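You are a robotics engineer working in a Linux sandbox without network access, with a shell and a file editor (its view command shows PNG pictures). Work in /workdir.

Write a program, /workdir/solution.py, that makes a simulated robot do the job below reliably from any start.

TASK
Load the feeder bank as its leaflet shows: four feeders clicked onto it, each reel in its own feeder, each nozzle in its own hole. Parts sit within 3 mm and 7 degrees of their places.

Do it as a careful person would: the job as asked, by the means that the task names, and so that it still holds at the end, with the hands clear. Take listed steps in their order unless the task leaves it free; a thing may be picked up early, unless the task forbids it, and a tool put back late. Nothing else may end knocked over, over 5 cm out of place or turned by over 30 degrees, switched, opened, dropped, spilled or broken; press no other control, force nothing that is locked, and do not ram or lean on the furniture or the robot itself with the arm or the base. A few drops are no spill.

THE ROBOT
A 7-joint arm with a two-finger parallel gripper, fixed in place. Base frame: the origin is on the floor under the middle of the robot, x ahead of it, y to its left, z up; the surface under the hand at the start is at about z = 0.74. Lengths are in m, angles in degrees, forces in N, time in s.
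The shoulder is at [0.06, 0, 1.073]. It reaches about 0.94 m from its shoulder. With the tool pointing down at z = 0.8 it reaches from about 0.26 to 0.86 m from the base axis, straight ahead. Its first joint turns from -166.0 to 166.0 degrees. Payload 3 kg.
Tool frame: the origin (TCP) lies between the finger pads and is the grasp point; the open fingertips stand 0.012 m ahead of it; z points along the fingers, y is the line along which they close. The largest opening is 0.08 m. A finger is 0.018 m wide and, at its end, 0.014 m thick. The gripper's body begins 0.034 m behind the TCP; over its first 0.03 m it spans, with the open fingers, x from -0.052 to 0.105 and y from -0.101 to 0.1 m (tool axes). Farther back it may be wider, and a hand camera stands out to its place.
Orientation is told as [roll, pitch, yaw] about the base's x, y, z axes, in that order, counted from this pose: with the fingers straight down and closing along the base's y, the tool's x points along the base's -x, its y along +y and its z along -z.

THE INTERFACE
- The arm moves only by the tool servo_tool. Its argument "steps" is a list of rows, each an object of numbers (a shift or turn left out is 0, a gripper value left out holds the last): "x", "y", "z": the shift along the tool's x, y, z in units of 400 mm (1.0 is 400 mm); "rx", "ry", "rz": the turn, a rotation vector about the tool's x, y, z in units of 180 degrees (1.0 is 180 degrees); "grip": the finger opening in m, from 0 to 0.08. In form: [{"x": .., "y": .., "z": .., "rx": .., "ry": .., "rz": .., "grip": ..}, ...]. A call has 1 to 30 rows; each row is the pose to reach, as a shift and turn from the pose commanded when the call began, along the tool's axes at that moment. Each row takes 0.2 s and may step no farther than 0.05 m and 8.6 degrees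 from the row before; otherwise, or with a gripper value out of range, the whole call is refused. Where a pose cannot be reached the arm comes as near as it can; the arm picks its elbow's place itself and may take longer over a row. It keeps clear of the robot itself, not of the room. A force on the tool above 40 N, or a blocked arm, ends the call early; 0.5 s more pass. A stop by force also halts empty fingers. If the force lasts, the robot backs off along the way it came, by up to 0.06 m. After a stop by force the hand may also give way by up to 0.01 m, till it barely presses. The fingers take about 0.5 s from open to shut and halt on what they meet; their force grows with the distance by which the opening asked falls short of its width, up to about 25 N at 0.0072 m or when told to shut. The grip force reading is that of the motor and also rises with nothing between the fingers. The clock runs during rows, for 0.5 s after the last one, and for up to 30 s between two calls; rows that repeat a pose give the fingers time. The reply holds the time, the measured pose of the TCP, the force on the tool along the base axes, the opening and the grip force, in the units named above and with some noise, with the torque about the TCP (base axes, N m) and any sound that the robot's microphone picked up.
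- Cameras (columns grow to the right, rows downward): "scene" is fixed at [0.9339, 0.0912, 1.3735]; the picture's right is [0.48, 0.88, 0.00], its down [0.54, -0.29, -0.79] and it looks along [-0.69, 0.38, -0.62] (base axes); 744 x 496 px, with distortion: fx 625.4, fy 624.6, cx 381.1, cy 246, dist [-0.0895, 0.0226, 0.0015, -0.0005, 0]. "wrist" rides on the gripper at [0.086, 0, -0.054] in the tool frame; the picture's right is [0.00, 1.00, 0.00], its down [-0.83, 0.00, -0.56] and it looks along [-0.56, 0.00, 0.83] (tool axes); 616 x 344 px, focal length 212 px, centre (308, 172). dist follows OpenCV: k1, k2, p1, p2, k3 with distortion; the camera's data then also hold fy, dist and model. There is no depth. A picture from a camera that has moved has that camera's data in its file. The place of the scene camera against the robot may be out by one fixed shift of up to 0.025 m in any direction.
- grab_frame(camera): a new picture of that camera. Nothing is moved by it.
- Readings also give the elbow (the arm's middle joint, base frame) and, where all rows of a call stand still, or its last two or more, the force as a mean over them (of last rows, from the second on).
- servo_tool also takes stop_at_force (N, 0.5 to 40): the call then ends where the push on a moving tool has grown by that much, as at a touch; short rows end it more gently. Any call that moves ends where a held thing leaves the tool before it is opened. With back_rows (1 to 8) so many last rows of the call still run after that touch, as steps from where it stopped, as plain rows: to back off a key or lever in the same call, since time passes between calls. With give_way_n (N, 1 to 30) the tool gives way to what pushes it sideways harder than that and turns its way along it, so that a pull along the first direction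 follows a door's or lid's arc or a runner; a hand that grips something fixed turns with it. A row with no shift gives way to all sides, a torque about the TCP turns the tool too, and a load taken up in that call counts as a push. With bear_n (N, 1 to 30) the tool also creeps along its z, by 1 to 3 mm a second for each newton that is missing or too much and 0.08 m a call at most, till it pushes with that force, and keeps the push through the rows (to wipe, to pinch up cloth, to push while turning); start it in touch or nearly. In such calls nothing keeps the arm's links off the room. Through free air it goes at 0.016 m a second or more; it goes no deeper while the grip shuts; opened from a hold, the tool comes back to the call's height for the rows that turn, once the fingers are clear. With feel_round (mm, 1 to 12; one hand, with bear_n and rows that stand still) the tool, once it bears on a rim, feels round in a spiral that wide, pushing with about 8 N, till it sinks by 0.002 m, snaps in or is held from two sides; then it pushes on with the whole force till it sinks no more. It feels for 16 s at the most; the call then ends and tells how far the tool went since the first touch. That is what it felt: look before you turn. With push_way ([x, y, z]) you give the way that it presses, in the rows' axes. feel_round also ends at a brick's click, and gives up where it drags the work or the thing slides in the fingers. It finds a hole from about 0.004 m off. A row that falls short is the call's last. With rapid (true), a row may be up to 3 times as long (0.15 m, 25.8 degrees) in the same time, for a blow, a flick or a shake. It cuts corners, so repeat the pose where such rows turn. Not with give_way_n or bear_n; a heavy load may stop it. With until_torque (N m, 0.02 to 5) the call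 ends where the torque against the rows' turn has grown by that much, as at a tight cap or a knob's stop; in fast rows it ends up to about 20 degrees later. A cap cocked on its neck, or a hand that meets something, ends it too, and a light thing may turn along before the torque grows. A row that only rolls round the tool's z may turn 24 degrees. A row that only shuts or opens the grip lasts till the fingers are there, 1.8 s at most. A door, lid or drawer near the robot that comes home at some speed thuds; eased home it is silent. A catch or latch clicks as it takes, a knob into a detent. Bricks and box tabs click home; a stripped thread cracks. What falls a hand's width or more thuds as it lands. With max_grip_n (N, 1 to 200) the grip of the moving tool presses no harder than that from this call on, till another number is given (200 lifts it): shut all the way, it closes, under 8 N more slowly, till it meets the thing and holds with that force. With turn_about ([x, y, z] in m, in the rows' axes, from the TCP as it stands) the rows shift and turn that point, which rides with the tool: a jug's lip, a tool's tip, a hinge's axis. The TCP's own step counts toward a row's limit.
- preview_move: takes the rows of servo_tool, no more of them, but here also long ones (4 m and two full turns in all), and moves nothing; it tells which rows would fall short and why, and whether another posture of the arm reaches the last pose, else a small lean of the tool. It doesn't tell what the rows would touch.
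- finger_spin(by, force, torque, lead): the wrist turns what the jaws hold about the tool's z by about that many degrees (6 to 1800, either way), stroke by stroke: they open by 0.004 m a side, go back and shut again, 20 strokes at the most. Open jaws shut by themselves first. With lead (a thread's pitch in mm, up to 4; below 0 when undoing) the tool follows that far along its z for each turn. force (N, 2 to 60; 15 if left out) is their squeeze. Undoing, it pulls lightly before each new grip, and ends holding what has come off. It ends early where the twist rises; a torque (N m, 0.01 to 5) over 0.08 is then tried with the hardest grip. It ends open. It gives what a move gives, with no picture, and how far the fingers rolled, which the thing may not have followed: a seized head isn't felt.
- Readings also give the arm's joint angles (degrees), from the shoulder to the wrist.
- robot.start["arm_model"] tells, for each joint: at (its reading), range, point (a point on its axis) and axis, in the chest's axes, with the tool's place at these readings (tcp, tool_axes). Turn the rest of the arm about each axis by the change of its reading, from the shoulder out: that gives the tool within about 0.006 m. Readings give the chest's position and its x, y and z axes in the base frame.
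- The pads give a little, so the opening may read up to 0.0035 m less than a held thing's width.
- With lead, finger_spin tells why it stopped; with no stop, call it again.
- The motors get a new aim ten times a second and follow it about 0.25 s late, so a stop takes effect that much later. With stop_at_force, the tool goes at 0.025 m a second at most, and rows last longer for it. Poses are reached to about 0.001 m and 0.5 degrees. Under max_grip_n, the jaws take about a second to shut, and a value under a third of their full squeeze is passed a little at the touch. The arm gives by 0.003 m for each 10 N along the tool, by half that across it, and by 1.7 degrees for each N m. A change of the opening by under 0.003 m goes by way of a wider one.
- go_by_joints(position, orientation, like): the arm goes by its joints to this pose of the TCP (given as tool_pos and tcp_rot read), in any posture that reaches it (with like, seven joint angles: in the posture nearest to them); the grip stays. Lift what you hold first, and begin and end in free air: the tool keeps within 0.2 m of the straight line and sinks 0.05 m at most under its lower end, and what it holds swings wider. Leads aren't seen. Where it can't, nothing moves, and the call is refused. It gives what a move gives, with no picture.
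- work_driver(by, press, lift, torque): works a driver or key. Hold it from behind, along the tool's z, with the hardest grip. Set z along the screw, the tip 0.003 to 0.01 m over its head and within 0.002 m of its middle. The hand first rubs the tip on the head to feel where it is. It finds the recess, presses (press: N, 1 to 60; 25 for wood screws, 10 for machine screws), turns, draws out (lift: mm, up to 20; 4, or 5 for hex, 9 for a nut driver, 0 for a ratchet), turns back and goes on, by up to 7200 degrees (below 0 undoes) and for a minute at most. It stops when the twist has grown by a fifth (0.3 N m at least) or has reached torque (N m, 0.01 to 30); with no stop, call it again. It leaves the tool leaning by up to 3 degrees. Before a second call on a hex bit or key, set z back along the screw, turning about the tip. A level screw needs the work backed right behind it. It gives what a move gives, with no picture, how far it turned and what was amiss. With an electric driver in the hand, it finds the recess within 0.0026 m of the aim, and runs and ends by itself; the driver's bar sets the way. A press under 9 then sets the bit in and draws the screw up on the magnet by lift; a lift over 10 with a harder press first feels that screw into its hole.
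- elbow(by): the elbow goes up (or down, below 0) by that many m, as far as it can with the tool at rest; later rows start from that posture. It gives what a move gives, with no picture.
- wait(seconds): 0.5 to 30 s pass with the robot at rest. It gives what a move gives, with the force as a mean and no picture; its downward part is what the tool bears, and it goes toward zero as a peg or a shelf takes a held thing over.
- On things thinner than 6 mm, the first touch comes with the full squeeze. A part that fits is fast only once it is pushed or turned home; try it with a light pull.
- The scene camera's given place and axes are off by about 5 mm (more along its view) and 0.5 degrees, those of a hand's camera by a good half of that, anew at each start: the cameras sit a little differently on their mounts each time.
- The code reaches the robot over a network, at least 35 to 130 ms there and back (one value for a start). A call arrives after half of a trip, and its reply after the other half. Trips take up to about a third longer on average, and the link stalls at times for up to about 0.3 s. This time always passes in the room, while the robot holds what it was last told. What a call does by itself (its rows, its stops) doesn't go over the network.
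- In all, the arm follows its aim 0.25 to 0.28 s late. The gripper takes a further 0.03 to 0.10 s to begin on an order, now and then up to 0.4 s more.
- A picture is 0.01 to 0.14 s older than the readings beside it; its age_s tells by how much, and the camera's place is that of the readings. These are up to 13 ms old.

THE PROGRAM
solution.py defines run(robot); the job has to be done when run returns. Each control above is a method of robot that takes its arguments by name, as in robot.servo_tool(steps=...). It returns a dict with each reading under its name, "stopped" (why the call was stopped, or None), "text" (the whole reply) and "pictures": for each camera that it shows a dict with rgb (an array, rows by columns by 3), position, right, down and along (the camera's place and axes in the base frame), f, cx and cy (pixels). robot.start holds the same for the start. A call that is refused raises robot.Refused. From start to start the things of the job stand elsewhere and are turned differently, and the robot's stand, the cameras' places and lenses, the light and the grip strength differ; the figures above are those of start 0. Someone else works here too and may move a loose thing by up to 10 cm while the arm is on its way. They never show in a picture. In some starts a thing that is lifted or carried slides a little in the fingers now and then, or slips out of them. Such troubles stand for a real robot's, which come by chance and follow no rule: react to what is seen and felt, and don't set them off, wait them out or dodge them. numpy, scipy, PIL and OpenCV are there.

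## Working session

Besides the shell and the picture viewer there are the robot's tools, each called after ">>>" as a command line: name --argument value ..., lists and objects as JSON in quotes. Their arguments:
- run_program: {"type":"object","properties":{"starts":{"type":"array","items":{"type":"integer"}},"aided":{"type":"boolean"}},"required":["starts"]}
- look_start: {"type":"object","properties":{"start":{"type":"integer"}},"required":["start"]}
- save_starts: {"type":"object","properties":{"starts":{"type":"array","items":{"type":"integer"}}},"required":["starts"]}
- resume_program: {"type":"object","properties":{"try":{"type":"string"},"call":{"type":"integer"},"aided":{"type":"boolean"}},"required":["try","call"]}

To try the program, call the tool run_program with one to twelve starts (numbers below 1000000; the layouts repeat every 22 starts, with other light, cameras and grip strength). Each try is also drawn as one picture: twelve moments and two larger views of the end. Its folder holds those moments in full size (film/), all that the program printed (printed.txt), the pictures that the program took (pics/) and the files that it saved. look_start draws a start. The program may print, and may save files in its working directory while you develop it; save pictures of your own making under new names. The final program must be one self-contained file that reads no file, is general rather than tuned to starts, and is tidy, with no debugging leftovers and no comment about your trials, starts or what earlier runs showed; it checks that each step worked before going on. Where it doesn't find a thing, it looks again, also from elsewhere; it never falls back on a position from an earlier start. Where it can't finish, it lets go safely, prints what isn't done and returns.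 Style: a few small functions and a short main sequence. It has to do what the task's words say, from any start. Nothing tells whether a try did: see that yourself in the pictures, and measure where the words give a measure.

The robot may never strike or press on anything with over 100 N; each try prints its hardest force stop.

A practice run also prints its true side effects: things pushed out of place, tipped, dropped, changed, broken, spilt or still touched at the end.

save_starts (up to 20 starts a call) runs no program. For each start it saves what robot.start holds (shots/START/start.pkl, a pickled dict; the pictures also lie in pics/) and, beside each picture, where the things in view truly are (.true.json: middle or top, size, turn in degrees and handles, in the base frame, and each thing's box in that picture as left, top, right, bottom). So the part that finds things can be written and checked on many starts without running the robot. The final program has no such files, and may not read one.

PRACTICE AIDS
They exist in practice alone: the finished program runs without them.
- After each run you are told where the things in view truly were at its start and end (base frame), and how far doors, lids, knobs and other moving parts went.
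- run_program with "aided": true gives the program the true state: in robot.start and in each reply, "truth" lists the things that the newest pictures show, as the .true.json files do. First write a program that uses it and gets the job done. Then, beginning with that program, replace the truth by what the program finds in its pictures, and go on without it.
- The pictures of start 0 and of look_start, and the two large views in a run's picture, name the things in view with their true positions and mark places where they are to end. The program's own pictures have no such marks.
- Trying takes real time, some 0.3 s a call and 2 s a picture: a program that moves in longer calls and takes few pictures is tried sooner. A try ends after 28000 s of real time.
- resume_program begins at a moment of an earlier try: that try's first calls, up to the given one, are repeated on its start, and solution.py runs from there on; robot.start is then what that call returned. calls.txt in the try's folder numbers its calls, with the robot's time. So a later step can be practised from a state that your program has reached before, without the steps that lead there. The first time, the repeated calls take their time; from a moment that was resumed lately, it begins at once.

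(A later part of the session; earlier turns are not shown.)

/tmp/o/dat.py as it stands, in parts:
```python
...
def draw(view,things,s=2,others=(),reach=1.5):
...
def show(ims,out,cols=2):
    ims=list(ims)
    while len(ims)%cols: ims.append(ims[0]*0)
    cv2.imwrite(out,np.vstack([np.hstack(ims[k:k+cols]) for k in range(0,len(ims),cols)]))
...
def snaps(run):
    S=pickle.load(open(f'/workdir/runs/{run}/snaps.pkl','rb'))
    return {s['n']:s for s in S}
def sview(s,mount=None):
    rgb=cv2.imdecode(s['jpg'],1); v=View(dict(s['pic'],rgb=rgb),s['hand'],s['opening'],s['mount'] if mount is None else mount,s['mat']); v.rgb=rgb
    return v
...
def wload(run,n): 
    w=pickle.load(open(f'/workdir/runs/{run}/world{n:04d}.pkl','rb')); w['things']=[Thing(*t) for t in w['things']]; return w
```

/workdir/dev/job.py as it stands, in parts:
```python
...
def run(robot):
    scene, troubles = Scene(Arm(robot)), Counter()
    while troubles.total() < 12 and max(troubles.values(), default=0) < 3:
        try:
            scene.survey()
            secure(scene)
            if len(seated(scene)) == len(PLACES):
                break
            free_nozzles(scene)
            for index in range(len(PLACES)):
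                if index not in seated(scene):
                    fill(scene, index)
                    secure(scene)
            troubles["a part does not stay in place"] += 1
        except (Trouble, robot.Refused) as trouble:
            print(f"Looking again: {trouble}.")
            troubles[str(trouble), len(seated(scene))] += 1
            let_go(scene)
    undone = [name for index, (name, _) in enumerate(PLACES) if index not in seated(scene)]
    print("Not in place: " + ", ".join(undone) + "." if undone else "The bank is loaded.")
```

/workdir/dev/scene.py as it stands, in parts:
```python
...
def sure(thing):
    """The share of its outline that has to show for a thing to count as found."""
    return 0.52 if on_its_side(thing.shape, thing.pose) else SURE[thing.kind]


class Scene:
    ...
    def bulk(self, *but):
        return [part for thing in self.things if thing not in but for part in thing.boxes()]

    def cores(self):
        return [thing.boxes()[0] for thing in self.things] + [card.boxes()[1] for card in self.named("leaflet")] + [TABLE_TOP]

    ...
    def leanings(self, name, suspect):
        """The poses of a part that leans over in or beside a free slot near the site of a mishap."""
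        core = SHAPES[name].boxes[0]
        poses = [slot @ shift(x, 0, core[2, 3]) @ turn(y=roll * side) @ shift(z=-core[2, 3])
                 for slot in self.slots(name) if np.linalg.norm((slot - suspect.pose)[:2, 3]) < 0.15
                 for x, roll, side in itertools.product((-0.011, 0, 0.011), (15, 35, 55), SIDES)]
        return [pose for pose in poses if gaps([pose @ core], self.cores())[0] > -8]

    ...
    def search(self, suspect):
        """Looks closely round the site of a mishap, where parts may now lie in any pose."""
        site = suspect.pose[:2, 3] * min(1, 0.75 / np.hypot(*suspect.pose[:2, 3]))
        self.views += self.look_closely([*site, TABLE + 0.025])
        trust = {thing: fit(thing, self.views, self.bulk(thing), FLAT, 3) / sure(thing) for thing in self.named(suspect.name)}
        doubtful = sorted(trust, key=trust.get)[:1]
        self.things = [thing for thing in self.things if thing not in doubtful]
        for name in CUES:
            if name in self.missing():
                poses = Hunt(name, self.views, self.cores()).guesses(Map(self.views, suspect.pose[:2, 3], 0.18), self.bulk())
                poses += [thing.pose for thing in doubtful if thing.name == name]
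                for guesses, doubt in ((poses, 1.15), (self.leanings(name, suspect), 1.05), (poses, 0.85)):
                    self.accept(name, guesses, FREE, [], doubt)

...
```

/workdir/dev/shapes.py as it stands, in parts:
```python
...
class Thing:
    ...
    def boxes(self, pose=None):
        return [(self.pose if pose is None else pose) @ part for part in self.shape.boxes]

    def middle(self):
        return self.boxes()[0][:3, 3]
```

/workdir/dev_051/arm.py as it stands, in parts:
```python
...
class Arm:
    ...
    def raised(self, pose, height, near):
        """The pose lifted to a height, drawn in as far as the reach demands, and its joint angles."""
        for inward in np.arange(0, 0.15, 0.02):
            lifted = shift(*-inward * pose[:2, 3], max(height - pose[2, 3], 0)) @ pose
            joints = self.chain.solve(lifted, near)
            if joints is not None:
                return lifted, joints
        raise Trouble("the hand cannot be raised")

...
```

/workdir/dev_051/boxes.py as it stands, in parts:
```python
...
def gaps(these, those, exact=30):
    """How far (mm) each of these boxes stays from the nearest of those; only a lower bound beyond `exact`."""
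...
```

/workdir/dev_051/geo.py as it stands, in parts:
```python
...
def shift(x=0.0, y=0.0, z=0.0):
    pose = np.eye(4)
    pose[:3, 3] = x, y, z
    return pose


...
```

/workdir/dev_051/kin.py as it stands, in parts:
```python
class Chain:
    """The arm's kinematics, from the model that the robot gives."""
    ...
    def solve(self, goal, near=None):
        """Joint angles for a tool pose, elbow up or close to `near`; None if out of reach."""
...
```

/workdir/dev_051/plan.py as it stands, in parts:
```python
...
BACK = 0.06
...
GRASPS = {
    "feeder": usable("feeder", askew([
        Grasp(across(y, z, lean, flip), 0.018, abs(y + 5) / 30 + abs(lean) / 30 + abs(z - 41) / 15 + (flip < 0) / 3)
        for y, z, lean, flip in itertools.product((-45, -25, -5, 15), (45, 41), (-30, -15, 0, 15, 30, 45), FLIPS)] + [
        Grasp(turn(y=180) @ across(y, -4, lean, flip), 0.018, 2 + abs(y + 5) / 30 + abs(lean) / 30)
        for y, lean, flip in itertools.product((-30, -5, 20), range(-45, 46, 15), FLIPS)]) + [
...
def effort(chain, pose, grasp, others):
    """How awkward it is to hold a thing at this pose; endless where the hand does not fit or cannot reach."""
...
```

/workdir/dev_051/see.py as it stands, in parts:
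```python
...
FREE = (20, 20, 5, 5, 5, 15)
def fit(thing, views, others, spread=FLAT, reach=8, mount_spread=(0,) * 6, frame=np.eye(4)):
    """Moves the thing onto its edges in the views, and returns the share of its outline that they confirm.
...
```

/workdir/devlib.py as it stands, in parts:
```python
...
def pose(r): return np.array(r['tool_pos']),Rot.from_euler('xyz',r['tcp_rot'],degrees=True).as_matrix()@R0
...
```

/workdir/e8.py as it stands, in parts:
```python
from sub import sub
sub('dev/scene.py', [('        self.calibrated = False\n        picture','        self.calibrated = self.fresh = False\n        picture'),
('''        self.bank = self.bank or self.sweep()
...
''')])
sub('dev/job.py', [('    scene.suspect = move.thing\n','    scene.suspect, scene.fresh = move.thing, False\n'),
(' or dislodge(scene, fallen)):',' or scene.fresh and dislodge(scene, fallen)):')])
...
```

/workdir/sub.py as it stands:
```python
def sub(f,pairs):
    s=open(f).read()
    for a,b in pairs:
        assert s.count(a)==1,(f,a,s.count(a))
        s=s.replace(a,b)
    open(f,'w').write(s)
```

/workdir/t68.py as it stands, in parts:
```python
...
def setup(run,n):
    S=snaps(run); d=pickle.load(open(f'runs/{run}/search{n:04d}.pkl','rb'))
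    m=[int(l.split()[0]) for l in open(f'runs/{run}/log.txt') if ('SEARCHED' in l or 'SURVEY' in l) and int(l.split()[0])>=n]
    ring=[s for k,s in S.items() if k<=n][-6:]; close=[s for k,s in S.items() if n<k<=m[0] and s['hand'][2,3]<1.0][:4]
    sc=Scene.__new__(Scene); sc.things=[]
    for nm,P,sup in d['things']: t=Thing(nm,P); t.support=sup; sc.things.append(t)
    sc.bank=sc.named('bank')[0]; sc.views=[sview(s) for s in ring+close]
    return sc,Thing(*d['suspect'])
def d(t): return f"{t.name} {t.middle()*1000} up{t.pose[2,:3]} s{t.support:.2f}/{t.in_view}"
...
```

```bash
cd /workdir; cat dat.py; cat dev/see.py
```

```text
import pickle,glob,time,sys,numpy as np
for f in 'geo boxes kin arm shapes see scene plan job'.split(): exec(compile(open(f'/workdir/dev/{f}.py').read(),f,'exec'))
np.set_printoptions(precision=2,suppress=True,linewidth=200)
def runs(pat='008_*'): return sorted(glob.glob('/workdir/runs/'+pat),key=lambda r:int(r.split('start')[-1]))
def data(r): return pickle.load(open(r+'/data.pkl','rb'))
def TP(t,top=False): return shift(t['centre'][0],t['centre'][1],t['foot_top_z'][1] if top else t['centre'][2])@turn(z=t['yaw'])
def named(d,n): return [t for t in d['truth'] if t['name']==n]
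def tool_of(r):
    T=shift(*r['tool_pos']); T[:3,:3]=Rotation.from_euler('xyz',r['tcp_rot'],degrees=True).as_matrix(); return T@DOWN
def mount0(start):
    p=start['pictures']['wrist']; C=shift(*p['position']); C[:3,:3]=np.transpose([p[a] for a in('right','down','along')]); return inv(tool_of(start))@C
def views(d):
    mat=mat_colour(d['views'][1][1]['rgb']); V={}
    for n,p,r in d['views']:
        V[n]=View(p,tool_of(r),r['gripper_width'],mount0(d['start']),mat); V[n].rgb=p['rgb']
    return V
def draw(view,things,s=2,others=(),reach=1.5):
    im=cv2.resize((255*(view.rgb[...,::-1]/255.)**.8).astype('u1'),None,fx=s,fy=s,interpolation=cv2.INTER_CUBIC)
    im[cv2.resize(np.isnan(view.images['light']).astype('u1'),None,fx=s,fy=s,interpolation=0)>0]//=2
    for t in things:
        r=edges(t,view,[b for o in list(things)+list(others) if o is not t for b in o.boxes()],reach*MM)
        for p,row in zip(view.project(r[:,:3]),r):
            ok=abs(row[6])<max(row[8],MM) and row[7]>.4
            cv2.circle(im,tuple((((p+.5)*s-.5)*16).astype(int).tolist()),14,(255,0,255) if ok else (0,255,255),-1,cv2.LINE_AA,4)
    return im
def show(ims,out,cols=2):
    ims=list(ims)
    while len(ims)%cols: ims.append(ims[0]*0)
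    cv2.imwrite(out,np.vstack([np.hstack(ims[k:k+cols]) for k in range(0,len(ims),cols)]))
def calib(d,V):
    S=[v for n,v in V.items() if n[:2] in('s0','s1') or n[0]=='c']
    t=Thing('bank',TP(named(d,'feeder bank')[0],1))
    fit(t,S,[],FLAT,10,(5,5,8,.5,.5,.5)); fit(t,S,[],FLAT,3,(5,5,8,.5,.5,.5))
    M=inv(S[0].hand)@S[0].pose
    for v in V.values(): v.pose=v.hand@M
    return t
def truths(d):
    out=[]
    R=named(d,'mini reel'); R=sorted(R,key=lambda t:(inv(TP(R[0]))@TP(t))[0,3])
    for t,n in zip(R,('white','yellow','blue','red')): out.append((n+' reel',TP(t)))
    for t in named(d,'placer nozzle'): out.append(('nozzle',TP(t)@shift(z=-.016)))
    for t in named(d,'tape feeder'): out.append(('feeder',TP(t)@shift(y=.001,z=-.019) if t['tilt']<20 else TP(t)))
    for n in('feeder stand','reel stand'): out+=[(n,TP(t,1)) for t in named(d,n)]
    for t in d['truth']:
        if 'leaflet' in t['name']: out.append(('leaflet',shift(*t['centre'][:2],.74)@turn(z=t['yaw'])@shift(y=-.0965)))
    return out
def err(T,t):
    c=[P for n,P in T if n in t.name and (n!='feeder' or t.name=='feeder')]
    if not c: return np.zeros(4)+999
    P=min(c,key=lambda P:np.linalg.norm((P-t.pose)[:3,3])); E=inv(P)@t.pose
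    return np.r_[E[:3,3]*1000,(heading(E[:3,1])-90+90)%180-90]
def world(d,V):
    S=[v for n,v in V.items() if n[:2] in('s0','s1') or n[0]=='c']; bank=calib(d,V); T=truths(d); things=[bank]
    for n,P in T:
        if n=='nozzle':
            c=[Thing(k+' nozzle',P) for k in('green','orange')]; things.append(max(c,key=lambda t:fit(t,S,[])))
        elif n=='feeder' and P[2,2]>.9 and abs(P[2,3]-.753)>.0004 and P[2,3]<.7526:
            c=[Thing(n,shift(*P[:2,3],.74)@turn(z=heading(P[:3,0])+y+e)@SHAPES[n].rests[k]@shift(z=-.019)) for y in(0,180) for k,e in((1,-7),(2,7),(1,7),(2,-7))]
            things.append(max(c,key=lambda t:fit(t,S,[],(20,20,2,5,5,15))))
        else: things.append(Thing(n,P))
    return things
def rest_of(things,t): return [b for x in things if x is not t for b in x.boxes()]
def snaps(run):
    S=pickle.load(open(f'/workdir/runs/{run}/snaps.pkl','rb'))
    return {s['n']:s for s in S}
def sview(s,mount=None):
    rgb=cv2.imdecode(s['jpg'],1); v=View(dict(s['pic'],rgb=rgb),s['hand'],s['opening'],s['mount'] if mount is None else mount,s['mat']); v.rgb=rgb
    return v
def sthings(s): return [Thing(*t) for t in s['things']]
def wload(run,n): 
    w=pickle.load(open(f'/workdir/runs/{run}/world{n:04d}.pkl','rb')); w['things']=[Thing(*t) for t in w['things']]; return w


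MAT = np.array([0.665, 0.935, 0.79])
HUES = {"red": (20, 12, 0.15), "orange": (57, 8, 0.2), "yellow": (78, 7, 0.25), "green": (168, 12, 0.38),
        "blue": (255, 20, 0.1)}
CHROMA = np.array([1 + 0.5j, -1 + 0.5j, -1j])


def mat_colour(rgb):
    """The colour of the green mat in this light; None if little of it shows."""
    green = np.abs(np.log(rgb + 8.0) @ CHROMA + 0.33) < 0.2
    return np.median(rgb[green], 0) if green.mean() > 0.03 else None


def channels(rgb, mat):
    """Brightness and how much each pixel looks like each colour, with the mat as the reference."""
    log = np.log(cv2.GaussianBlur(rgb.astype("f4"), (0, 0), 0.5) * (MAT / mat) + 0.065)
    light, chroma = log.mean(-1) / 0.35, log @ CHROMA
    found = {"light": light, "edge": light, "dark": -light, "grey": np.clip(1.15 - np.abs(chroma) / 0.27, 0, 1),
             "mat": np.clip(2 - np.abs(chroma + 0.33) / 0.06, 0, 1),
             "white": np.clip(1.6 - np.abs(chroma - 0.02 - 0.1j) / 0.06, 0, 1) * np.clip(light + 2.5, 0, 1)}
    for name, (hue, width, least) in HUES.items():
        off = np.abs(np.angle(chroma * np.exp(-1j * np.radians(hue)), deg=True))
        found[name] = np.clip((np.abs(chroma) - least) / 0.3, 0, 1) * np.clip(2 - off / width, 0, 1)
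    return {name: image.astype("f4") for name, image in found.items()}


class View:
    """A picture from the hand's camera, blank where the hand is in the way."""

    def __init__(self, picture, hand, opening, mount, mat):
        self.hand, self.pose, self.focal = hand, hand @ mount, picture["f"]
        self.centre = np.array([picture["cx"], picture["cy"]]) - 0.5
        self.images = channels(picture["rgb"], mat)
        blank = np.zeros(picture["rgb"].shape[:2], "u1")
        for part in fingers(opening):
            corners = self.project(apply(hand @ part, block(*[(-1000, 1000)] * 3)))
            cv2.fillConvexPoly(blank, cv2.convexHull(corners.astype("i4")), 1)
        blank[-24:] = 1
        for image in self.images.values():
            image[cv2.dilate(blank, np.ones((9, 9))) > 0] = np.nan

    def lens(self, local):
        return (self.focal * local[..., :2] / np.maximum(local[..., 2:], 0.005) + self.centre).astype("f4")

    def project(self, points):
        return self.lens(apply(inv(self.pose), points))

    def sample(self, channel, points):
        return cv2.remap(self.images[channel], self.project(points), None, cv2.INTER_LINEAR, borderValue=np.nan)

    def flatten(self, channel, cells, size):
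        """The channel on a plane, given as the matrix that takes (column, row, 1) to a point in the room."""
        lens = np.c_[np.eye(3, 2) * self.focal, [*self.centre, 1]]
        return cv2.warpPerspective(self.images[channel], lens @ inv(self.pose)[:3] @ cells, (size, size),
                                   flags=cv2.INTER_LINEAR | cv2.WARP_INVERSE_MAP, borderValue=np.nan)


def hidden(points, eye, boxes):
    """Which points lie behind one of the boxes."""
    boxes = np.array(boxes)
    back = inv(boxes)
    reach = np.maximum(1 - 1.2 * MM / np.linalg.norm(boxes[:, :3, :3], axis=1), 0.1)[:, None]
    start = points @ back[:, :3, :3].swapaxes(1, 2) + back[:, None, :3, 3]
    way = (eye - points) @ back[:, :3, :3].swapaxes(1, 2) + 1e-12
    ends = np.sort([(-reach - start) / way, (reach - start) / way], axis=0)
    return (np.maximum(ends[0].max(-1), 0) < np.minimum(ends[1].min(-1), 1)).any(0)


def outline(corners, eye, spacing):
    """Points along a convex part's outline as seen from the eye, and the way inward at each."""
    rays = corners - eye
    frame = np.linalg.svd(rays.mean(0)[None])[2]
    flat = rays @ frame[1:].T / np.abs(rays @ frame[:1].T)
    ring = corners[cv2.convexHull(flat.astype("f4"), returnPoints=False)[:, 0]]
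    sides = np.roll(ring, -1, 0) - ring
    lengths = np.linalg.norm(sides, axis=1)
    count = int(np.clip(lengths.sum() / spacing, 8, 60))
    along = np.interp((np.arange(count) + 0.5) / count * lengths.sum(), np.r_[0, lengths.cumsum()], range(len(ring) + 1))
    side = along.astype(int)
    points = ring[side] + sides[side] * (along % 1)[:, None]
    inward = np.cross(sides[side], points - eye)
    inward *= np.sign(((corners.mean(0) - points) * inward).sum(1, keepdims=True) + 1e-18)
    return points, inward / np.linalg.norm(inward, axis=1, keepdims=True)


def edges(thing, view, others, reach):
    """Rows of: a point of the outline, the way inward, how far that way the picture has the edge, its strength."""
    eye, rows, steps = view.pose[:3, 3], [], np.linspace(-1, 1, 21)
    for channel, corners in marks(thing.shape, thing.pose):
        points, inward = outline(corners, eye, 3 * MM)
        pixel = np.linalg.norm(points - eye, axis=1) / view.focal
        span = np.maximum(reach, 2.5 * pixel)
        line = points[:, None] + inward[:, None] * (span[:, None] * steps)[..., None]
        tap = (inward * np.maximum(pixel, reach / 5)[:, None])[:, None]
        rise = view.sample(channel, line + tap) - view.sample(channel, line - tap)
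        weight = np.nan_to_num(np.maximum(rise, 0) + 1e-6) * (1 - 0.6 * steps ** 2)
        near = np.abs(steps - steps[weight.argmax(1), None]) < 0.35
        peak = np.nan_to_num(np.maximum(rise, 0) + 1e-6) ** 2 * near
        offset = span * (peak @ steps) / (peak.sum(1) + 1e-20)
        strength = np.clip(np.where(near, rise, -1).max(1) / 0.7, 0, 1)
        rows.append(np.c_[points, inward, offset, strength, pixel][np.isfinite(rise[:, 7:14]).all(1)])
    rows = np.concatenate(rows)
    rows[:, 7] = np.nan_to_num(rows[:, 7])
    return rows[~hidden(rows[:, :3], eye, thing.boxes() + others)]


def taps(parts, boxes, eye, spacing, wide):
    """Along the outlines that the eye sees: the channel, and a point inside, one outside and one deeper inside."""
    names, triples = [], []
    for channel, corners in parts:
        points, inward = outline(corners, eye, spacing * (1 + (channel == "edge")))
        room = ((corners.mean(0) - points) * inward).sum(1, keepdims=True)
        seen = ~hidden(points, eye, boxes) & (points[:, 2] < 0.12)
        triples += list(np.stack([points + np.minimum(room, k * wide) * inward for k in (1, -1, 3)], 1)[seen])
        names += [channel] * seen.sum()
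    return np.array(names, str), np.reshape(triples, (-1, 3, 3))


def nudge(step):
    return shift(*step[:3]) @ turn(*np.degrees(step[3:]))


FLAT = (20, 20, 0.3, 0.1, 0.1, 15)
FREE = (20, 20, 5, 5, 5, 15)


def fit(thing, views, others, spread=FLAT, reach=8, mount_spread=(0,) * 6, frame=np.eye(4)):
    """Moves the thing onto its edges in the views, and returns the share of its outline that they confirm.

    The spreads (mm, degrees) tell how far the thing, along the frame's axes, and the camera's mount may be off.
    """
    scale = np.r_[spread, mount_spread] * np.tile(np.repeat([MM, np.radians(1)], 3), 2)
    middle = shift(*thing.middle() - frame[:3, 3]) @ frame
    start, mount, state = thing.pose, inv(views[0].hand) @ views[0].pose, np.zeros(12)
    for span in np.geomspace(reach, 1.5, 5) * MM:
        rows = [edges(thing, view, others, span) for view in views]
        slopes = []
        for view, seen in zip(views, rows):
            points, inward, axes = seen[:, :3], seen[:, 3:6], view.pose[:3, :3]
            slopes.append(np.c_[inward @ frame[:3, :3], np.cross(points - thing.middle(), inward) @ frame[:3, :3],
                                -inward @ axes, -np.cross(points - view.pose[:3, 3], inward) @ axes])
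        offset, strength, pixel = np.concatenate(rows)[:, 6:].T
        slopes, step = np.concatenate(slopes) * scale, np.zeros(12)
        for noise in np.geomspace(np.maximum(span, pixel), np.maximum(span / 4, pixel / 2), 5):
            weight = strength ** 2 / (1 + ((offset - slopes @ step) / noise) ** 2) ** 2 / (2 * noise) ** 2
            step = np.linalg.solve(slopes.T * weight @ slopes + np.eye(12), slopes.T @ (weight * offset) - state)
        state += step
        thing.pose = middle @ nudge((state * scale)[:6]) @ inv(middle) @ start
        for view in views:
            view.pose = view.hand @ mount @ nudge((state * scale)[6:])
    close = np.abs(offset - slopes @ step) < np.maximum(pixel, MM)
    thing.support, thing.in_view = (strength * close).sum() / (len(offset) + 15), len(offset)
    return thing.support


class Map:
    """The views laid over one another on level planes round a point of the table."""

    CELL = 3 * MM
    MARGIN = 84

    def __init__(self, views, centre, radius):
        self.views, self.planes, self.size = views, {}, int(2 * radius / self.CELL)
        self.corner = np.array([centre[0] - radius, centre[1] - radius, TABLE])
        self.reachable = np.hypot(*np.indices((self.size,) * 2) * self.CELL + self.corner[:2, None, None]) < 1.0

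    def plane(self, channel, level):
        if (channel, level) not in self.planes:
            origin = self.corner + np.array([-self.MARGIN, -self.MARGIN, level]) * self.CELL
            cells = np.c_[[0, self.CELL, 0, 0], [self.CELL, 0, 0, 0], [*origin, 1]]
            layers = np.array([view.flatten(channel, cells, self.size + 2 * self.MARGIN) for view in self.views])
            self.planes[channel, level] = np.nansum(layers, 0) / np.maximum(np.isfinite(layers).sum(0, "f4"), 1)
        return self.planes[channel, level]

    def window(self, channel, i, j, level):
        i, j = i + self.MARGIN, j + self.MARGIN
        return self.plane(channel, level)[i:i + self.size, j:j + self.size]

    def guesses(self, shape, rest, count, others):
        """The likeliest poses, clear of the other boxes, of a shape that rests in a given way."""
        eyes = np.array([(0, 0, 4), (2, 1, 3), (-1, 2, 3), (-2, -1, 3), (1, -2, 3)]) * 0.1
        seen = [taps(marks(shape, rest), [rest @ part for part in shape.boxes], eye, 20 * MM, 3.5 * MM) for eye in eyes]
        (names, pairs), found = map(np.concatenate, zip(*seen)), []
        chosen = np.linspace(0, len(names) - 1, 100).astype(int)
        for yaw in np.linspace(0, 360, int(np.abs(pairs[..., :2]).max() / MM) // 4 * 4, endpoint=False):
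            cells = np.round(apply(turn(z=yaw), pairs) / self.CELL).astype(int).tolist()
            score = sum(np.minimum(self.window(names[k], *cells[k][0]) - self.window(names[k], *cells[k][1]), 0.7)
                        for k in chosen)
            peaks = np.argwhere((score == cv2.dilate(score, np.ones((7, 7)))) & self.reachable)
            for i, j in peaks[np.argsort(-score[tuple(peaks.T)])[:3 * count]]:
                found.append((score[i, j], shift(*self.corner + [i * self.CELL, j * self.CELL, 0]) @ turn(z=yaw) @ rest))
        kept = []
        for _, pose in sorted(found, key=lambda entry: -entry[0]):
            if len(kept) < count and not any(alike(pose, other, 0.015, 25) for other in kept):
                if gaps([pose @ shape.boxes[0]], others + [TABLE_TOP])[0] > -8:
                    kept.append(pose)
        return kept

    def blobs(self, channel, size, others):
        """The points, clear of the boxes, where the views agree best on a spot of a given size."""
        volume = np.stack([self.window(channel, 0, 0, level) for level in range(40)], -1)
        blur = np.array([1, 1, 0]) * size / self.CELL
        volume = ndimage.gaussian_filter(volume, blur / 2) - ndimage.gaussian_filter(volume, blur * 1.2)
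        peaks = np.argwhere((volume == ndimage.maximum_filter(volume, 3)) & self.reachable[..., None])
        points = self.corner + peaks[np.argsort(-volume[tuple(peaks.T)])[:300]] * self.CELL
        return points[gaps([shift(*point) @ box(*[(-1, 1)] * 3) for point in points], others) > 3]


class Hunt:
    """A search for a part that may have fallen into any pose, by trying very many of them."""

    EYES = Rotation.random(200, 0).apply([0, 0, 0.35])

    def __init__(self, name, views, cores):
        self.shape, self.cues, self.views, self.cores = SHAPES[name], CUES[name], views, cores
        seen = [taps(self.cues.faces, self.shape.boxes, eye, 7 * MM, self.cues.blobs[0][1] / 4 + 2 * MM) for eye in self.EYES]
        chosen = [np.linspace(0, len(names) - 1, 48).astype(int) for names, _ in seen]
        self.names, self.points = (np.array([entry[k][rows] for entry, rows in zip(seen, chosen)]) for k in (0, 1))
        self.channels = np.unique(self.names)

    def contrast(self, poses, view):
        """How well the faces stand out in a view. The "edge" ones may be lighter or darker, but have to be plain."""
        local = inv(view.pose) @ poses
        side = (inv(local)[:, :3, 3] @ self.EYES.T).argmax(1)
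        points = self.points[side].reshape(len(poses), -1, 3) @ local[:, :3, :3].swapaxes(1, 2) + local[:, None, :3, 3]
        pixels, height = view.lens(points), len(view.images["light"])
        layer = np.searchsorted(self.channels, self.names)[side].repeat(3, 1)
        pixels[..., 1] = np.clip(pixels[..., 1], -1, height - 1) + height * layer
        stack = np.vstack([view.images[channel] for channel in self.channels])
        values = cv2.remap(stack, pixels, None, cv2.INTER_LINEAR, borderValue=np.nan)
        step, ripple = (np.clip(values[:, ::3] - values[:, k::3], -0.7, 0.7) for k in (1, 2))
        return np.nansum(np.where((self.names == "edge")[side], np.abs(step) - np.abs(ripple), step), 1) / 48

    def rate(self, states, place):
        """The poses and scores for rows of: where a place on the part is, and the part's yaw, pitch and roll."""
        poses = np.tile(np.eye(4), (len(states), 1, 1))
        poses[:, :3, :3], poses[:, :3, 3] = Rotation.from_euler("ZXY", states[:, 3:], True).as_matrix(), states[:, :3]
        poses = poses @ shift(*-np.array(place) * MM)
        free = gaps(poses @ self.shape.boxes[0], self.cores, 0) > -6
        scores = np.full(len(poses), -1.0)
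        if free.any():
            scores[free] = np.mean([self.contrast(poses[free], view) for view in self.views], 0)
        return poses, scores

    def around(self, point, size, place):
        """The best pose with a place on the part near a point."""
        random, span = np.random.default_rng(0), np.ptp(self.cues.angles, axis=1)
        states = np.c_[random.normal(point, size / 4, (12000, 3)), random.uniform(*np.transpose(self.cues.angles), (12000, 3))]
        poses, scores = self.rate(states, place)
        for keep, tries, scale in ((100, 40, 8), (40, 60, 6), (15, 100, 4), (6, 150, 2)):
            steps = random.normal(size=(keep, tries, 6)) * scale * random.random((keep, tries, 1))
            steps *= np.r_[[size / 20] * 3, np.array([1, 1, 2]) * (span > 0)]
            steps[:, 0] = 0
            states = (states[np.argsort(-scores)[:keep], None] + steps).reshape(-1, 6)
            poses, scores = self.rate(states, place)
            best = scores.reshape(keep, tries).argmax(1) + tries * np.arange(keep)
            states, poses, scores = states[best], poses[best], scores[best]
        return poses[scores.argmax()]

    def guesses(self, area, others):
        """The best pose round each of the likeliest spots on a map that are clear of the other boxes."""
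        return [self.around(point, size, place) for channel, size, place, count in self.cues.blobs
                for point in area.blobs(channel, size, others + [TABLE_TOP])[:count]]


def alike(pose, other, distance, angle):
    move = inv(pose) @ other
    return np.linalg.norm(move[:3, 3]) < distance and np.trace(move) - 2 > 2 * np.cos(np.radians(angle))
```

```bash
cd /workdir; cat > t70.py <<'E'
from dat import *
S=snaps('054_start113'); print(list(S))
ks=[k for k in S if 256<k<=275]+[317]+[k for k in S if 349<k<=372][:1]
show([draw(sview(S[k]),[],s=1.3) for k in ks],'v/a.png')
for k in ks: print(k,[(t['centre'],t['yaw'],t['tilt']) for t in S[k]['truth'] if t['name']=='tape feeder'])
E
python3 t70.py
```

```text
[7, 9, 11, 13, 19, 21, 23, 25, 31, 37, 41, 56, 73, 76, 96, 98, 100, 106, 108, 110, 113, 119, 125, 130, 135, 152, 171, 182, 201, 217, 221, 242, 244, 246, 252, 254, 256, 258, 264, 270, 275, 282, 284, 286, 291, 293, 295, 298, 300, 302, 308, 310, 312, 317, 335, 337, 339, 345, 347, 349, 352, 358, 364, 369, 376, 378, 380, 385, 387, 389, 392, 394, 396, 402, 404, 406, 413, 415, 417, 423, 425, 427, 430, 436, 442, 447, 454, 456, 458, 463, 465, 467, 470, 472, 474, 480, 482, 484, 516, 518, 520, 526, 528, 530, 532, 541, 550, 552, 554, 559, 561, 563, 566, 568, 570, 576, 578, 580, 585]
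258 [([0.407, 0.173, 0.772], -50.0, 0), ([0.596, 0.07, 0.781], -46.0, 52), ([0.648, 0.024, 0.782], -44.0, 1), ([0.623, 0.048, 0.782], -44.0, 3)]
264 [([0.407, 0.173, 0.772], -50.0, 0), ([0.596, 0.07, 0.781], -46.0, 52), ([0.648, 0.024, 0.782], -44.0, 1), ([0.623, 0.048, 0.782], -44.0, 3)]
270 [([0.407, 0.173, 0.772], -50.0, 0), ([0.596, 0.07, 0.781], -46.0, 52), ([0.648, 0.024, 0.782], -44.0, 1), ([0.623, 0.048, 0.782], -44.0, 3)]
275 [([0.407, 0.173, 0.772], -50.0, 0), ([0.596, 0.07, 0.781], -46.0, 52), ([0.648, 0.024, 0.782], -44.0, 1), ([0.623, 0.048, 0.782], -44.0, 3)]
317 [([0.407, 0.173, 0.772], -50.0, 0), ([0.596, 0.07, 0.781], -46.0, 52), ([0.648, 0.024, 0.782], -44.0, 1), ([0.623, 0.048, 0.782], -44.0, 3)]
352 [([-0.28, 0.897, 0.009], -147.0, 90), ([0.596, 0.07, 0.781], -46.0, 52), ([0.648, 0.024, 0.782], -44.0, 1), ([0.623, 0.048, 0.782], -44.0, 3)]
```

View /workdir/v/a.png

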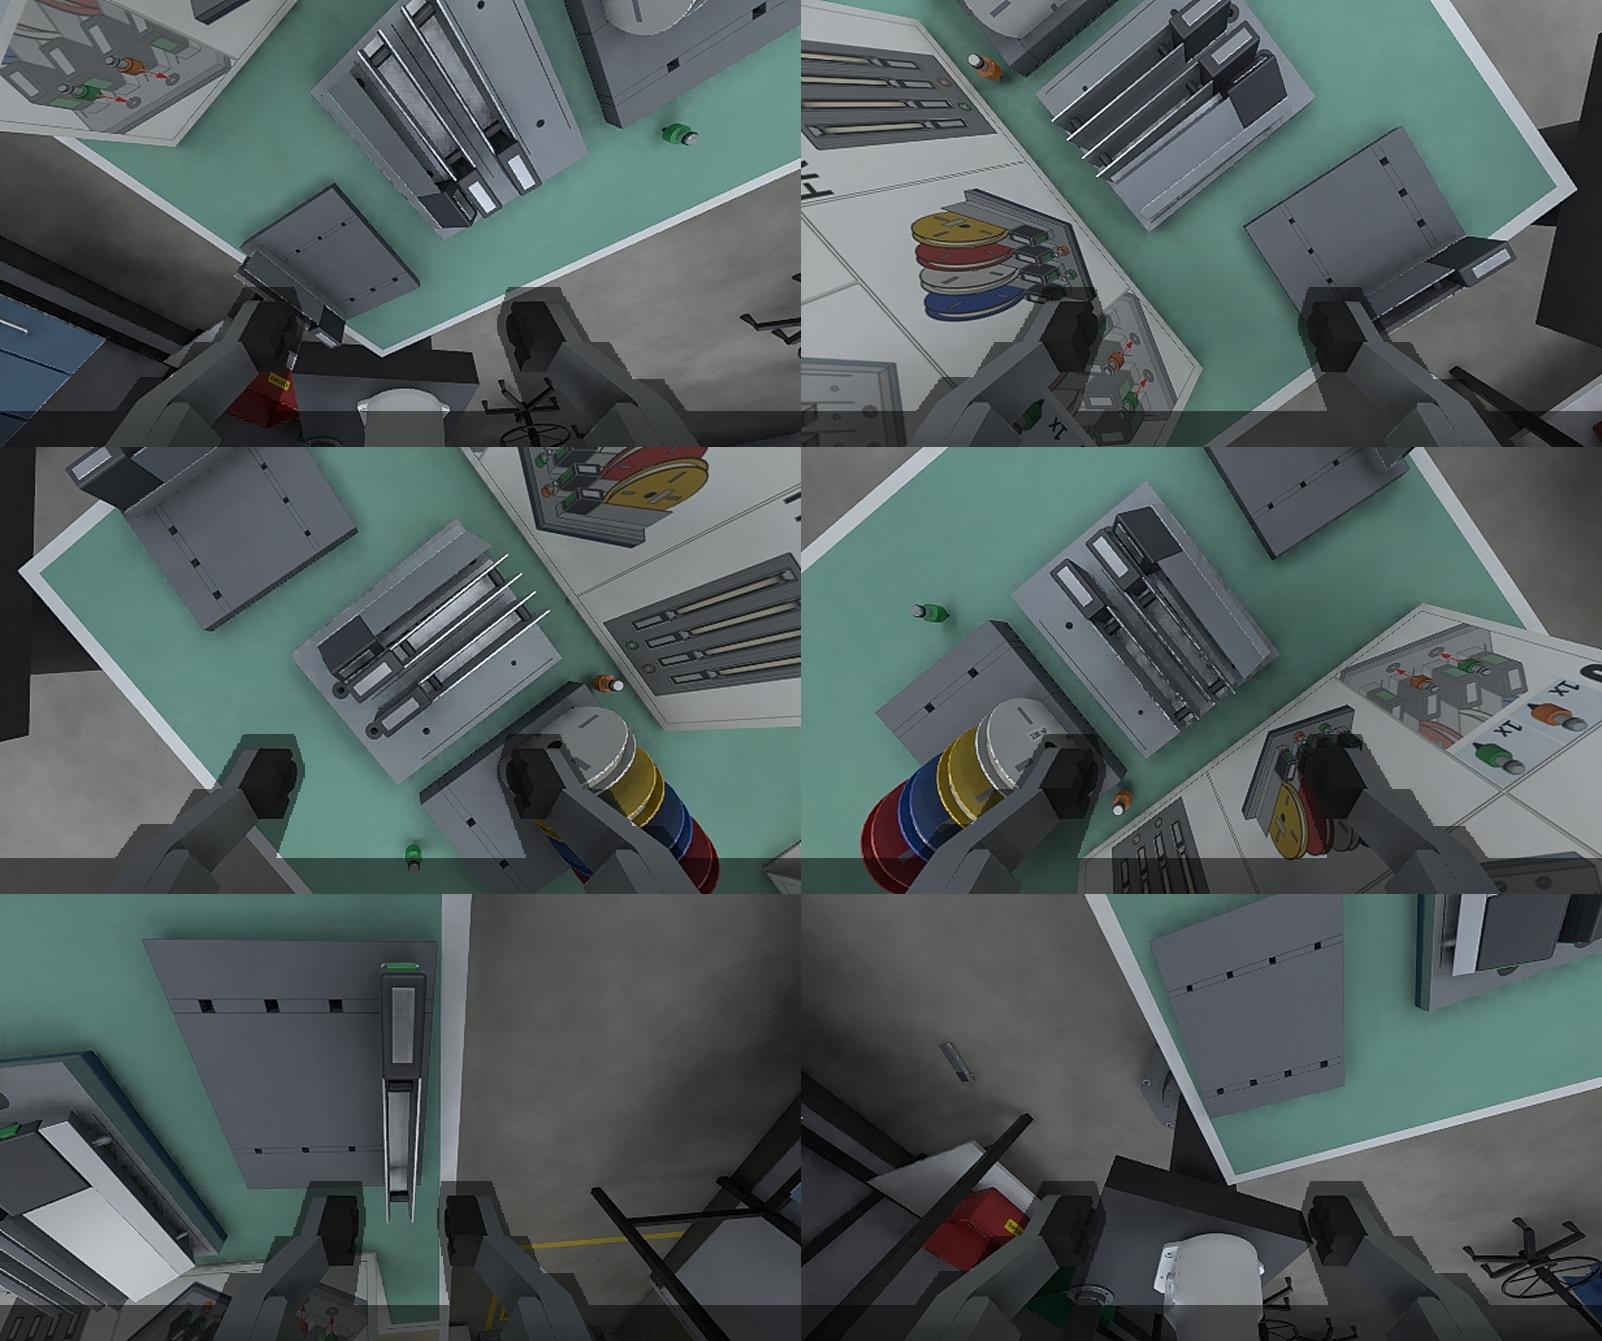

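```bash
cd /workdir; cat > t71.py <<'E'
from t68 import *
sc,su=setup('054_start113',256)
for P in sc.leanings('feeder',su):
    t=Thing('feeder',P); a=d(t) if 0 else ''; m=t.middle()*1000; fit(t,sc.views,sc.bulk(),FREE)
    if t.support>.3: print(m,P[2,:3],'->',d(t),gaps(t.boxes()[:1],sc.cores()),sure(t))
E
python3 t71.py; cat > t72.py <<'E'
from dat import *
w=wload('054_start112',310); ch=Chain(w['start'])
t=[t for t in w['things'] if t.name=='feeder' and t.pose[2,2]<.5][0]
for g in GRASPS['feeder']:
    if np.allclose(g.pose[:3,3],[0,-.045,.045]) and not g.then:
        e=effort(ch,t.pose,g,[b for o in w['things'] if o is not t for b in o.boxes()])
        if e<99:
            goal=t.pose@g.pose@shift(z=-BACK); q=ch.solve(goal); print(e,goal[:3,3],goal[:3,2],q, ch.solve(t.pose@g.pose))
            for h in np.arange(.84,1.25,.03):
                print('  ',round(h,2),[ch.solve(shift(*-i*goal[:2,3],max(h-goal[2,3],0))@goal,q) is not None for i in(-.2,-.1,-.04,0,.04,.1)])
E
python3 t72.py; cat dev/shapes.py
```

```text
[596.63  74.95 784.  ] [-0.57  0.    0.82] -> feeder [598.2   69.08 782.21] up[-0.76 -0.01  0.65] s0.49/2438 [-2.09] 0.52
[596.63  74.95 784.  ] [-0.82  0.    0.58] -> feeder [596.9   69.76 781.37] up[-0.83 -0.01  0.56] s0.50/2440 [-1.51] 0.52
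[604.52  67.28 784.02] [-0.26  0.    0.97] -> feeder [598.33  69.03 782.33] up[-0.75 -0.01  0.66] s0.49/2433 [-2.09] 0.52
[604.52  67.28 784.02] [0.58 0.   0.82] -> feeder [604.77  62.45 773.45] up[0.69 0.01 0.72] s0.31/1749 [-11.22] 0.38
[604.52  67.28 784.02] [-0.57  0.    0.82] -> feeder [598.29  69.05 782.35] up[-0.76 -0.01  0.65] s0.49/2430 [-1.84] 0.52
[604.52  67.28 784.02] [-0.82  0.    0.58] -> feeder [596.94  69.74 781.42] up[-0.83 -0.01  0.56] s0.50/2441 [-1.5] 0.52
[674.07  -0.33 784.2 ] [0.82 0.   0.57] -> feeder [673.8   -1.89 774.48] up[ 0.7  -0.06  0.71] s0.31/2194 [-14.31] 0.52
1.614784866668171 [0.31 0.26 0.86] [0.02 1.   0.  ] [  18.67   21.89   -5.91  161.56  104.15   93.14 -182.9 ] [  27.84   22.43   -2.86  158.82  116.3    91.71 -180.81]
   0.84 [True, True, True, True, True, True]
   0.87 [True, True, True, True, True, True]
   0.9 [True, True, True, True, True, True]
   0.93 [True, True, True, True, True, False]
   0.96 [True, True, True, True, False, False]
   0.99 [True, True, True, False, False, False]
   1.02 [True, True, False, False, False, False]
   1.05 [True, True, False, False, False, False]
   1.08 [True, True, False, False, False, False]
   1.11 [True, True, False, False, False, False]
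   1.14 [True, True, True, False, False, False]
   1.17 [True, True, True, False, False, False]
   1.2 [True, True, True, True, False, False]
   1.23 [True, True, True, True, True, False]
2.263300724656432 [0.31 0.26 0.88] [ 0.02  0.97 -0.26] [  24.76    4.85   -4.54  166.73  109.11   72.62 -171.84] [  32.48   11.02   -1.11  161.22  120.54   71.3  -173.18]
   0.84 [True, True, True, True, True, False]
   0.87 [True, True, True, True, True, False]
   0.9 [True, True, True, True, False, False]
   0.93 [True, True, True, True, False, False]
   0.96 [True, True, True, False, False, False]
   0.99 [True, True, True, False, False, False]
   1.02 [True, True, True, False, False, False]
   1.05 [True, True, True, False, False, False]
   1.08 [True, True, True, False, False, False]
   1.11 [True, True, True, False, False, False]
   1.14 [True, True, True, True, False, False]
   1.17 [True, True, True, True, True, False]
   1.2 [True, True, True, True, True, True]
   1.23 [True, True, True, True, True, True]
2.2719608891606646 [0.31 0.27 0.89] [ 0.02  0.87 -0.5 ] [  34.01   -7.5    -2.56  167.48  110.29   50.83 -158.66] [  38.6     3.66    0.93  160.21  121.72   50.53 -164.46]
   0.84 [True, True, True, True, True, False]
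   0.87 [True, True, True, True, True, False]
   0.9 [True, True, True, True, True, False]
   0.93 [True, True, True, True, False, False]
   0.96 [True, True, True, True, False, False]
   0.99 [True, True, True, False, False, False]
   1.02 [True, True, True, False, False, False]
   1.05 [True, True, True, False, False, False]
   1.08 [True, True, True, True, False, False]
   1.11 [True, True, True, True, False, False]
   1.14 [True, True, True, True, True, False]
   1.17 [True, True, True, True, True, True]
   1.2 [True, True, True, True, True, True]
   1.23 [True, True, True, True, True, True]
1.6457069299031817 [0.31 0.28 0.9 ] [ 0.02  0.71 -0.7 ] [  44.64  -12.64   -1.15  165.07  103.08   30.88 -140.94] [  45.3     1.13    2.78  156.97  117.18   31.2  -152.44]
   0.84 [True, True, True, True, True, False]
   0.87 [True, True, True, True, True, False]
   0.9 [True, True, True, True, True, False]
   0.93 [True, True, True, True, True, False]
   0.96 [True, True, True, True, False, False]
   0.99 [True, True, True, True, False, False]
   1.02 [True, True, True, True, False, False]
   1.05 [True, True, True, True, False, False]
   1.08 [True, True, True, True, True, False]
   1.11 [True, True, True, True, True, True]
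   1.14 [True, True, True, True, True, True]
   1.17 [True, True, True, True, True, True]
   1.2 [True, True, True, True, True, True]
   1.23 [True, True, True, True, True, True]


# marks: convex parts, each with the channel that shows its outline; boxes: its bulk; rests: how it can lie on a level
Shape = namedtuple("Shape", "marks boxes rests")


def block(x, y, z):
    return np.array(list(itertools.product(x, y, z)), float) * MM


def disc(radius, z, x=0, y=0):
    rim = radius * np.exp(1j * np.radians(np.arange(0, 360, 10)))
    return np.array([(x + p.real, y + p.imag, height) for height in z for p in rim]) * MM


def slab(width, depth, height):
    size = (-width / 2, width / 2), (-depth / 2, depth / 2), (-height, 0)
    return Shape([("grey", block(*size)), ("dark", block(*size))], [box(*size)], [shift(z=height * MM)])


def reel(colour):
    return Shape([(colour, apply(turn(y=90), disc(50, flange))) for flange in ((-5.5, -4.5), (4.5, 5.5))],
                 [box((-5.5, 5.5), (-10, 10), (-10, 10))]
                 + [turn(x=angle) @ box((-5.5, 5.5), (-47, 47), (-20, 20)) for angle in range(0, 180, 45)],
                 [shift(z=0.051), shift(z=0.0055) @ turn(y=90)])


def nozzle(colour):
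    return Shape([(colour, disc(7.8, (10, 18))), ("light", disc(4, (31,))), ("dark", np.r_[disc(1, (0,)), disc(3, (10,))])],
                 [box((-7, 7), (-7, 7), (10, 18)), box((-4, 4), (-4, 4), (6, 32)), box((-2, 2), (-2, 2), (0, 6))],
                 [np.eye(4), shift(z=0.008) @ turn(x=98) @ shift(z=-0.014)])


LANES = (-54, -18, 18, 54)
SIDES = (-1, 1)
LEAN = turn(x=-28.4)
SHAPES = {
    "bank": Shape([("grey", block((-78, 78), (-95, 95), (0,)))]
                  + [("dark", disc(radius, (0,), x, -79)) for x in (-24, 24) for radius in (7.8, 2.8)]
                  + [("dark", disc(radius, (0,), x, y)) for x in LANES for radius, y in ((2.6, -42), (1.8, 58))],
                  [box((-78, 78), (-95, 95), (-22, 0))], [shift(z=0.022)]),
    "leaflet": Shape([("white", apply(LEAN, block((-210, 210), (0,), (0, 297)))),
                      ("dark", apply(LEAN, block((86, 171), (0,), (13, 116))))],
                     [LEAN @ box((-210, 210), (0, 4), (0, 297)), LEAN @ box((-210, 210), (0, 90), (0, 220))], [np.eye(4)]),
    "feeder stand": slab(140, 170, 13),
    "reel stand": slab(136, 186, 23),
    "feeder": Shape([("light", block((-4.5, 4.5), (-71.2, -41), (46,)))]
                    + [("dark", block((side * 8.4,), (-75, -32.7), (12.5, 45.5))) for side in SIDES]
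                    + [("grey", block((side * 9,), (-74.5, 76), (0, 44.5))) for side in SIDES]
                    + [("light", block((side * 7.3, side * 9.2), (-33, 76), (43.5,))) for side in SIDES],
                    [box((-9, 9), (-75, 76), (0, 44)), box((-8.5, 8.5), (-76, -33), (12, 46))]
                    + [box((-2.5, 2.5), (y - 2.5, y + 2.5), (-8, 0)) for y in (-55, 45)],
                    [shift(z=0.076) @ turn(x=-90) @ shift(z=-0.022)]
                    + [shift(z=0.009) @ turn(y=side * 90) @ shift(z=-0.022) for side in SIDES]),
    **{colour + " reel": reel(colour) for colour in ("blue", "red", "yellow", "white")},
    **{colour + " nozzle": nozzle(colour) for colour in ("green", "orange")},
}

# A feeder as it shows between the fingers: by marks that do not depend on what lies behind it, the small ones counted twice
LABEL, *SIDE_MARKS = SHAPES["feeder"].marks
ROLLERS = [("dark", apply(turn(y=90), disc(2.5, (-6, 6), -27.5, y))) for y in (-17.3, 61.6)]
SHAPES["held feeder"] = Shape(2 * [LABEL, *ROLLERS] + [mark for mark in SIDE_MARKS if mark[0] != "grey"],
                              [SHAPES["feeder"].boxes[1], box((-9, 9), (-75, 76), (0, 22))], [])

# For a fallen part. blobs: channel, size, place on the part (mm), how many to try; angles: ranges of yaw, pitch and roll
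Cues = namedtuple("Cues", "blobs faces angles")
CUES = {
    "feeder": Cues([("green", 0.008, (0, -76, 28), 4), ("dark", 0.014, (0, -54, 29), 10)],
                   [("dark", block((-8.4, 8.4), (-75.5, -32.7), (12.5, 45.5))), LABEL,
                    ("green", block((-6, 6), (-76.3,), (19, 37.5)))]
                   + [("edge", corners) for channel, corners in SIDE_MARKS if channel == "grey"],
                   [(0, 360), (-45, 45), (0, 360)]),
    **{name: Cues([(name.split()[0], 0.03, (0, 0, 0), 4)], shape.marks, [(0, 360), (0, 0), (0, 90)])
       for name, shape in SHAPES.items() if name.endswith("reel")},
    **{name: Cues([(name.split()[0], 0.008, (0, 0, 14), 2)], shape.marks, [(0, 360), (60, 110), (0, 0)])
       for name, shape in SHAPES.items() if name.endswith("nozzle")},
}
PLACES = ([("feeder", shift(x * MM, 0.013)) for x in (-18, 18, -54, 54)]
          + [(colour + " reel", shift(x * MM, 0.0345, 0.062))
             for colour, x in (("white", -18), ("blue", -54), ("yellow", 54), ("red", 18))]
          + [(colour + " nozzle", shift(x * MM, -0.079, -0.010)) for colour, x in (("green", -24), ("orange", 24))])


def on_its_side(shape, pose):
    return shape is SHAPES["feeder"] and abs(pose[2, 0]) > 0.7


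def marks(shape, pose):
    """The shape's marks in a pose. A feeder's metal side shows bright only while it faces up."""
    found = shape.marks
    if on_its_side(shape, pose):
        side = (9 * np.sign(pose[2, 0]),)
        found = found[1:5] + [("light", block(side, (-32, 76), (0, 44.5))), ("light", block(side, (-74.5, -32), (0, 12)))]
    return [(channel, apply(pose, corners)) for channel, corners in found]


class Thing:
    def __init__(self, name, pose):
        self.name, self.kind, self.shape, self.pose = name, name.split()[-1], SHAPES[name], pose
        self.support = self.in_view = 0

    def boxes(self, pose=None):
        return [(self.pose if pose is None else pose) @ part for part in self.shape.boxes]

    def middle(self):
        return self.boxes()[0][:3, 3]
```

```bash
cd /workdir; python3 - <<'E'
from sub import sub
sub('dev/arm.py',[('''        """The pose lifted to a height, drawn in as far as the reach demands, and its joint angles."""
        for inward in np.arange(0, 0.15, 0.02):
''','''        """The pose lifted to a height, drawn in or out as far as the reach demands, and its joint angles."""
        for inward in sorted(np.arange(-10, 8) / 50, key=abs):
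''')])
sub('dev/scene.py',[('''                for guesses, doubt in ((poses, 1.15), (self.leanings(name, suspect), 1.05), (poses, 0.85)):
''','''                leaning = self.leanings(name, suspect)
                for guesses, doubt in ((poses, 1.15), (leaning, 1.05), (poses, 0.85), (leaning, 0.9)):
''')])
sub('dev/job.py',[('troubles.total() < 12 and max(troubles.values(), default=0) < 3','troubles.total() < 14 and max(troubles.values(), default=0) < 4')])
E
cat sub.py; cat runs/05[12]_*/printed.txt | sort | uniq -c; cat runs/0[34]*/printed.txt | sort | uniq -c | sort -rn | head -30
```

```text
def sub(f,pairs):
    s=open(f).read()
    for a,b in pairs:
        assert s.count(a)==1,(f,a,s.count(a))
        s=s.replace(a,b)
    open(f,'w').write(s)
      4 Looking again: the feeder is not between the fingers.
      1 Looking again: the views of the bank do not agree.
      3 Looking again: the way in is blocked.
      1 Not in place: feeder, feeder, feeder, white reel, blue reel, yellow reel, red reel, green nozzle, orange nozzle.
     22 The bank is loaded.
     32 Looking again: the feeder is not between the fingers.
     27 The bank is loaded.
     23 Looking again: no feeder can be taken to its place.
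     15 Looking again: no green nozzle can be taken to its place.
     12   File "solution.py", line 1250, in g
     12     try: r = f(*a, **k)
     12              ~^^^^^^^^^
     11 Traceback (most recent call last):
     11 Looking again: the green nozzle is not between the fingers.
     11   File "<frozen runpy>", line 88, in _run_code
     11   File "<frozen runpy>", line 203, in _run_module_as_main
      7 Looking again: the white reel is not between the fingers.
      7 Looking again: no white reel can be taken to its place.
      6 ValueError: all the input arrays must have same number of dimensions, but the array at index 0 has 3 dimension(s) and the array at index 2 has 1 dimension(s)
      6 Looking again: no blue reel can be taken to its place.
      6   File "solution.py", line 765, in survey
      6   File "solution.py", line 734, in find
      6   File "solution.py", line 697, in calibrate
      6   File "solution.py", line 538, in guesses
      6   File "solution.py", line 1305, in run
      6   File "solution.py", line 1189, in run
      6     ~~~~~~~~~~~~~~^^
      6     ~~~~~~~~~~~~^^
      6     ~~~~~~~~~^^^^^^^^^^^^^^^
      6     try: (experiment if "experiment" in globals() else _run)(spy)
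      6     self.find("leaflet", [])
      6     self.calibrate()
      6     scene.survey()
```

```bash
cd /workdir; grep -l "not where it should" runs/*/printed.txt | while read f; do echo $f $(grep "not where" $f | sort | uniq -c | tr -s ' ' | cut -c1-80 | tr '\n' ' '); done; ls *.md notes* 2>/dev/null; grep -l "do not agree" runs/05*/printed.txt
```

```text
runs/019_start46/printed.txt 3 Looking again: the orange nozzle is not where it should be.
runs/029_start44/printed.txt 1 raise Trouble(f"the {thing.name} is not where it should be") 1 <run_path>.Trouble: the white reel is not where it should be
runs/031_start60/printed.txt 1 Looking again: the feeder is not where it should be.
runs/031_start61/printed.txt 1 Looking again: the bank is not where it should be.
runs/031_start62/printed.txt 3 Looking again: the green nozzle is not where it should be.
runs/036_start64/printed.txt 1 Looking again: the feeder is not where it should be.
runs/039_start79/printed.txt 1 Looking again: the feeder is not where it should be.
runs/039_start83/printed.txt 1 Looking again: the blue reel is not where it should be.
runs/047_start79/printed.txt 1 Looking again: the feeder is not where it should be.
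runs/048_start78/printed.txt 1 Looking again: the green nozzle is not where it should be.
runs/049_start82/printed.txt 1 Looking again: the red reel is not where it should be.
runs/053_start97/printed.txt 1 Looking again: the feeder is not where it should be.
runs/054_start115/printed.txt 1 Looking again: the feeder is not where it should be.
runs/052_start97/printed.txt
runs/053_start97/printed.txt
runs/054_start110/printed.txt
```

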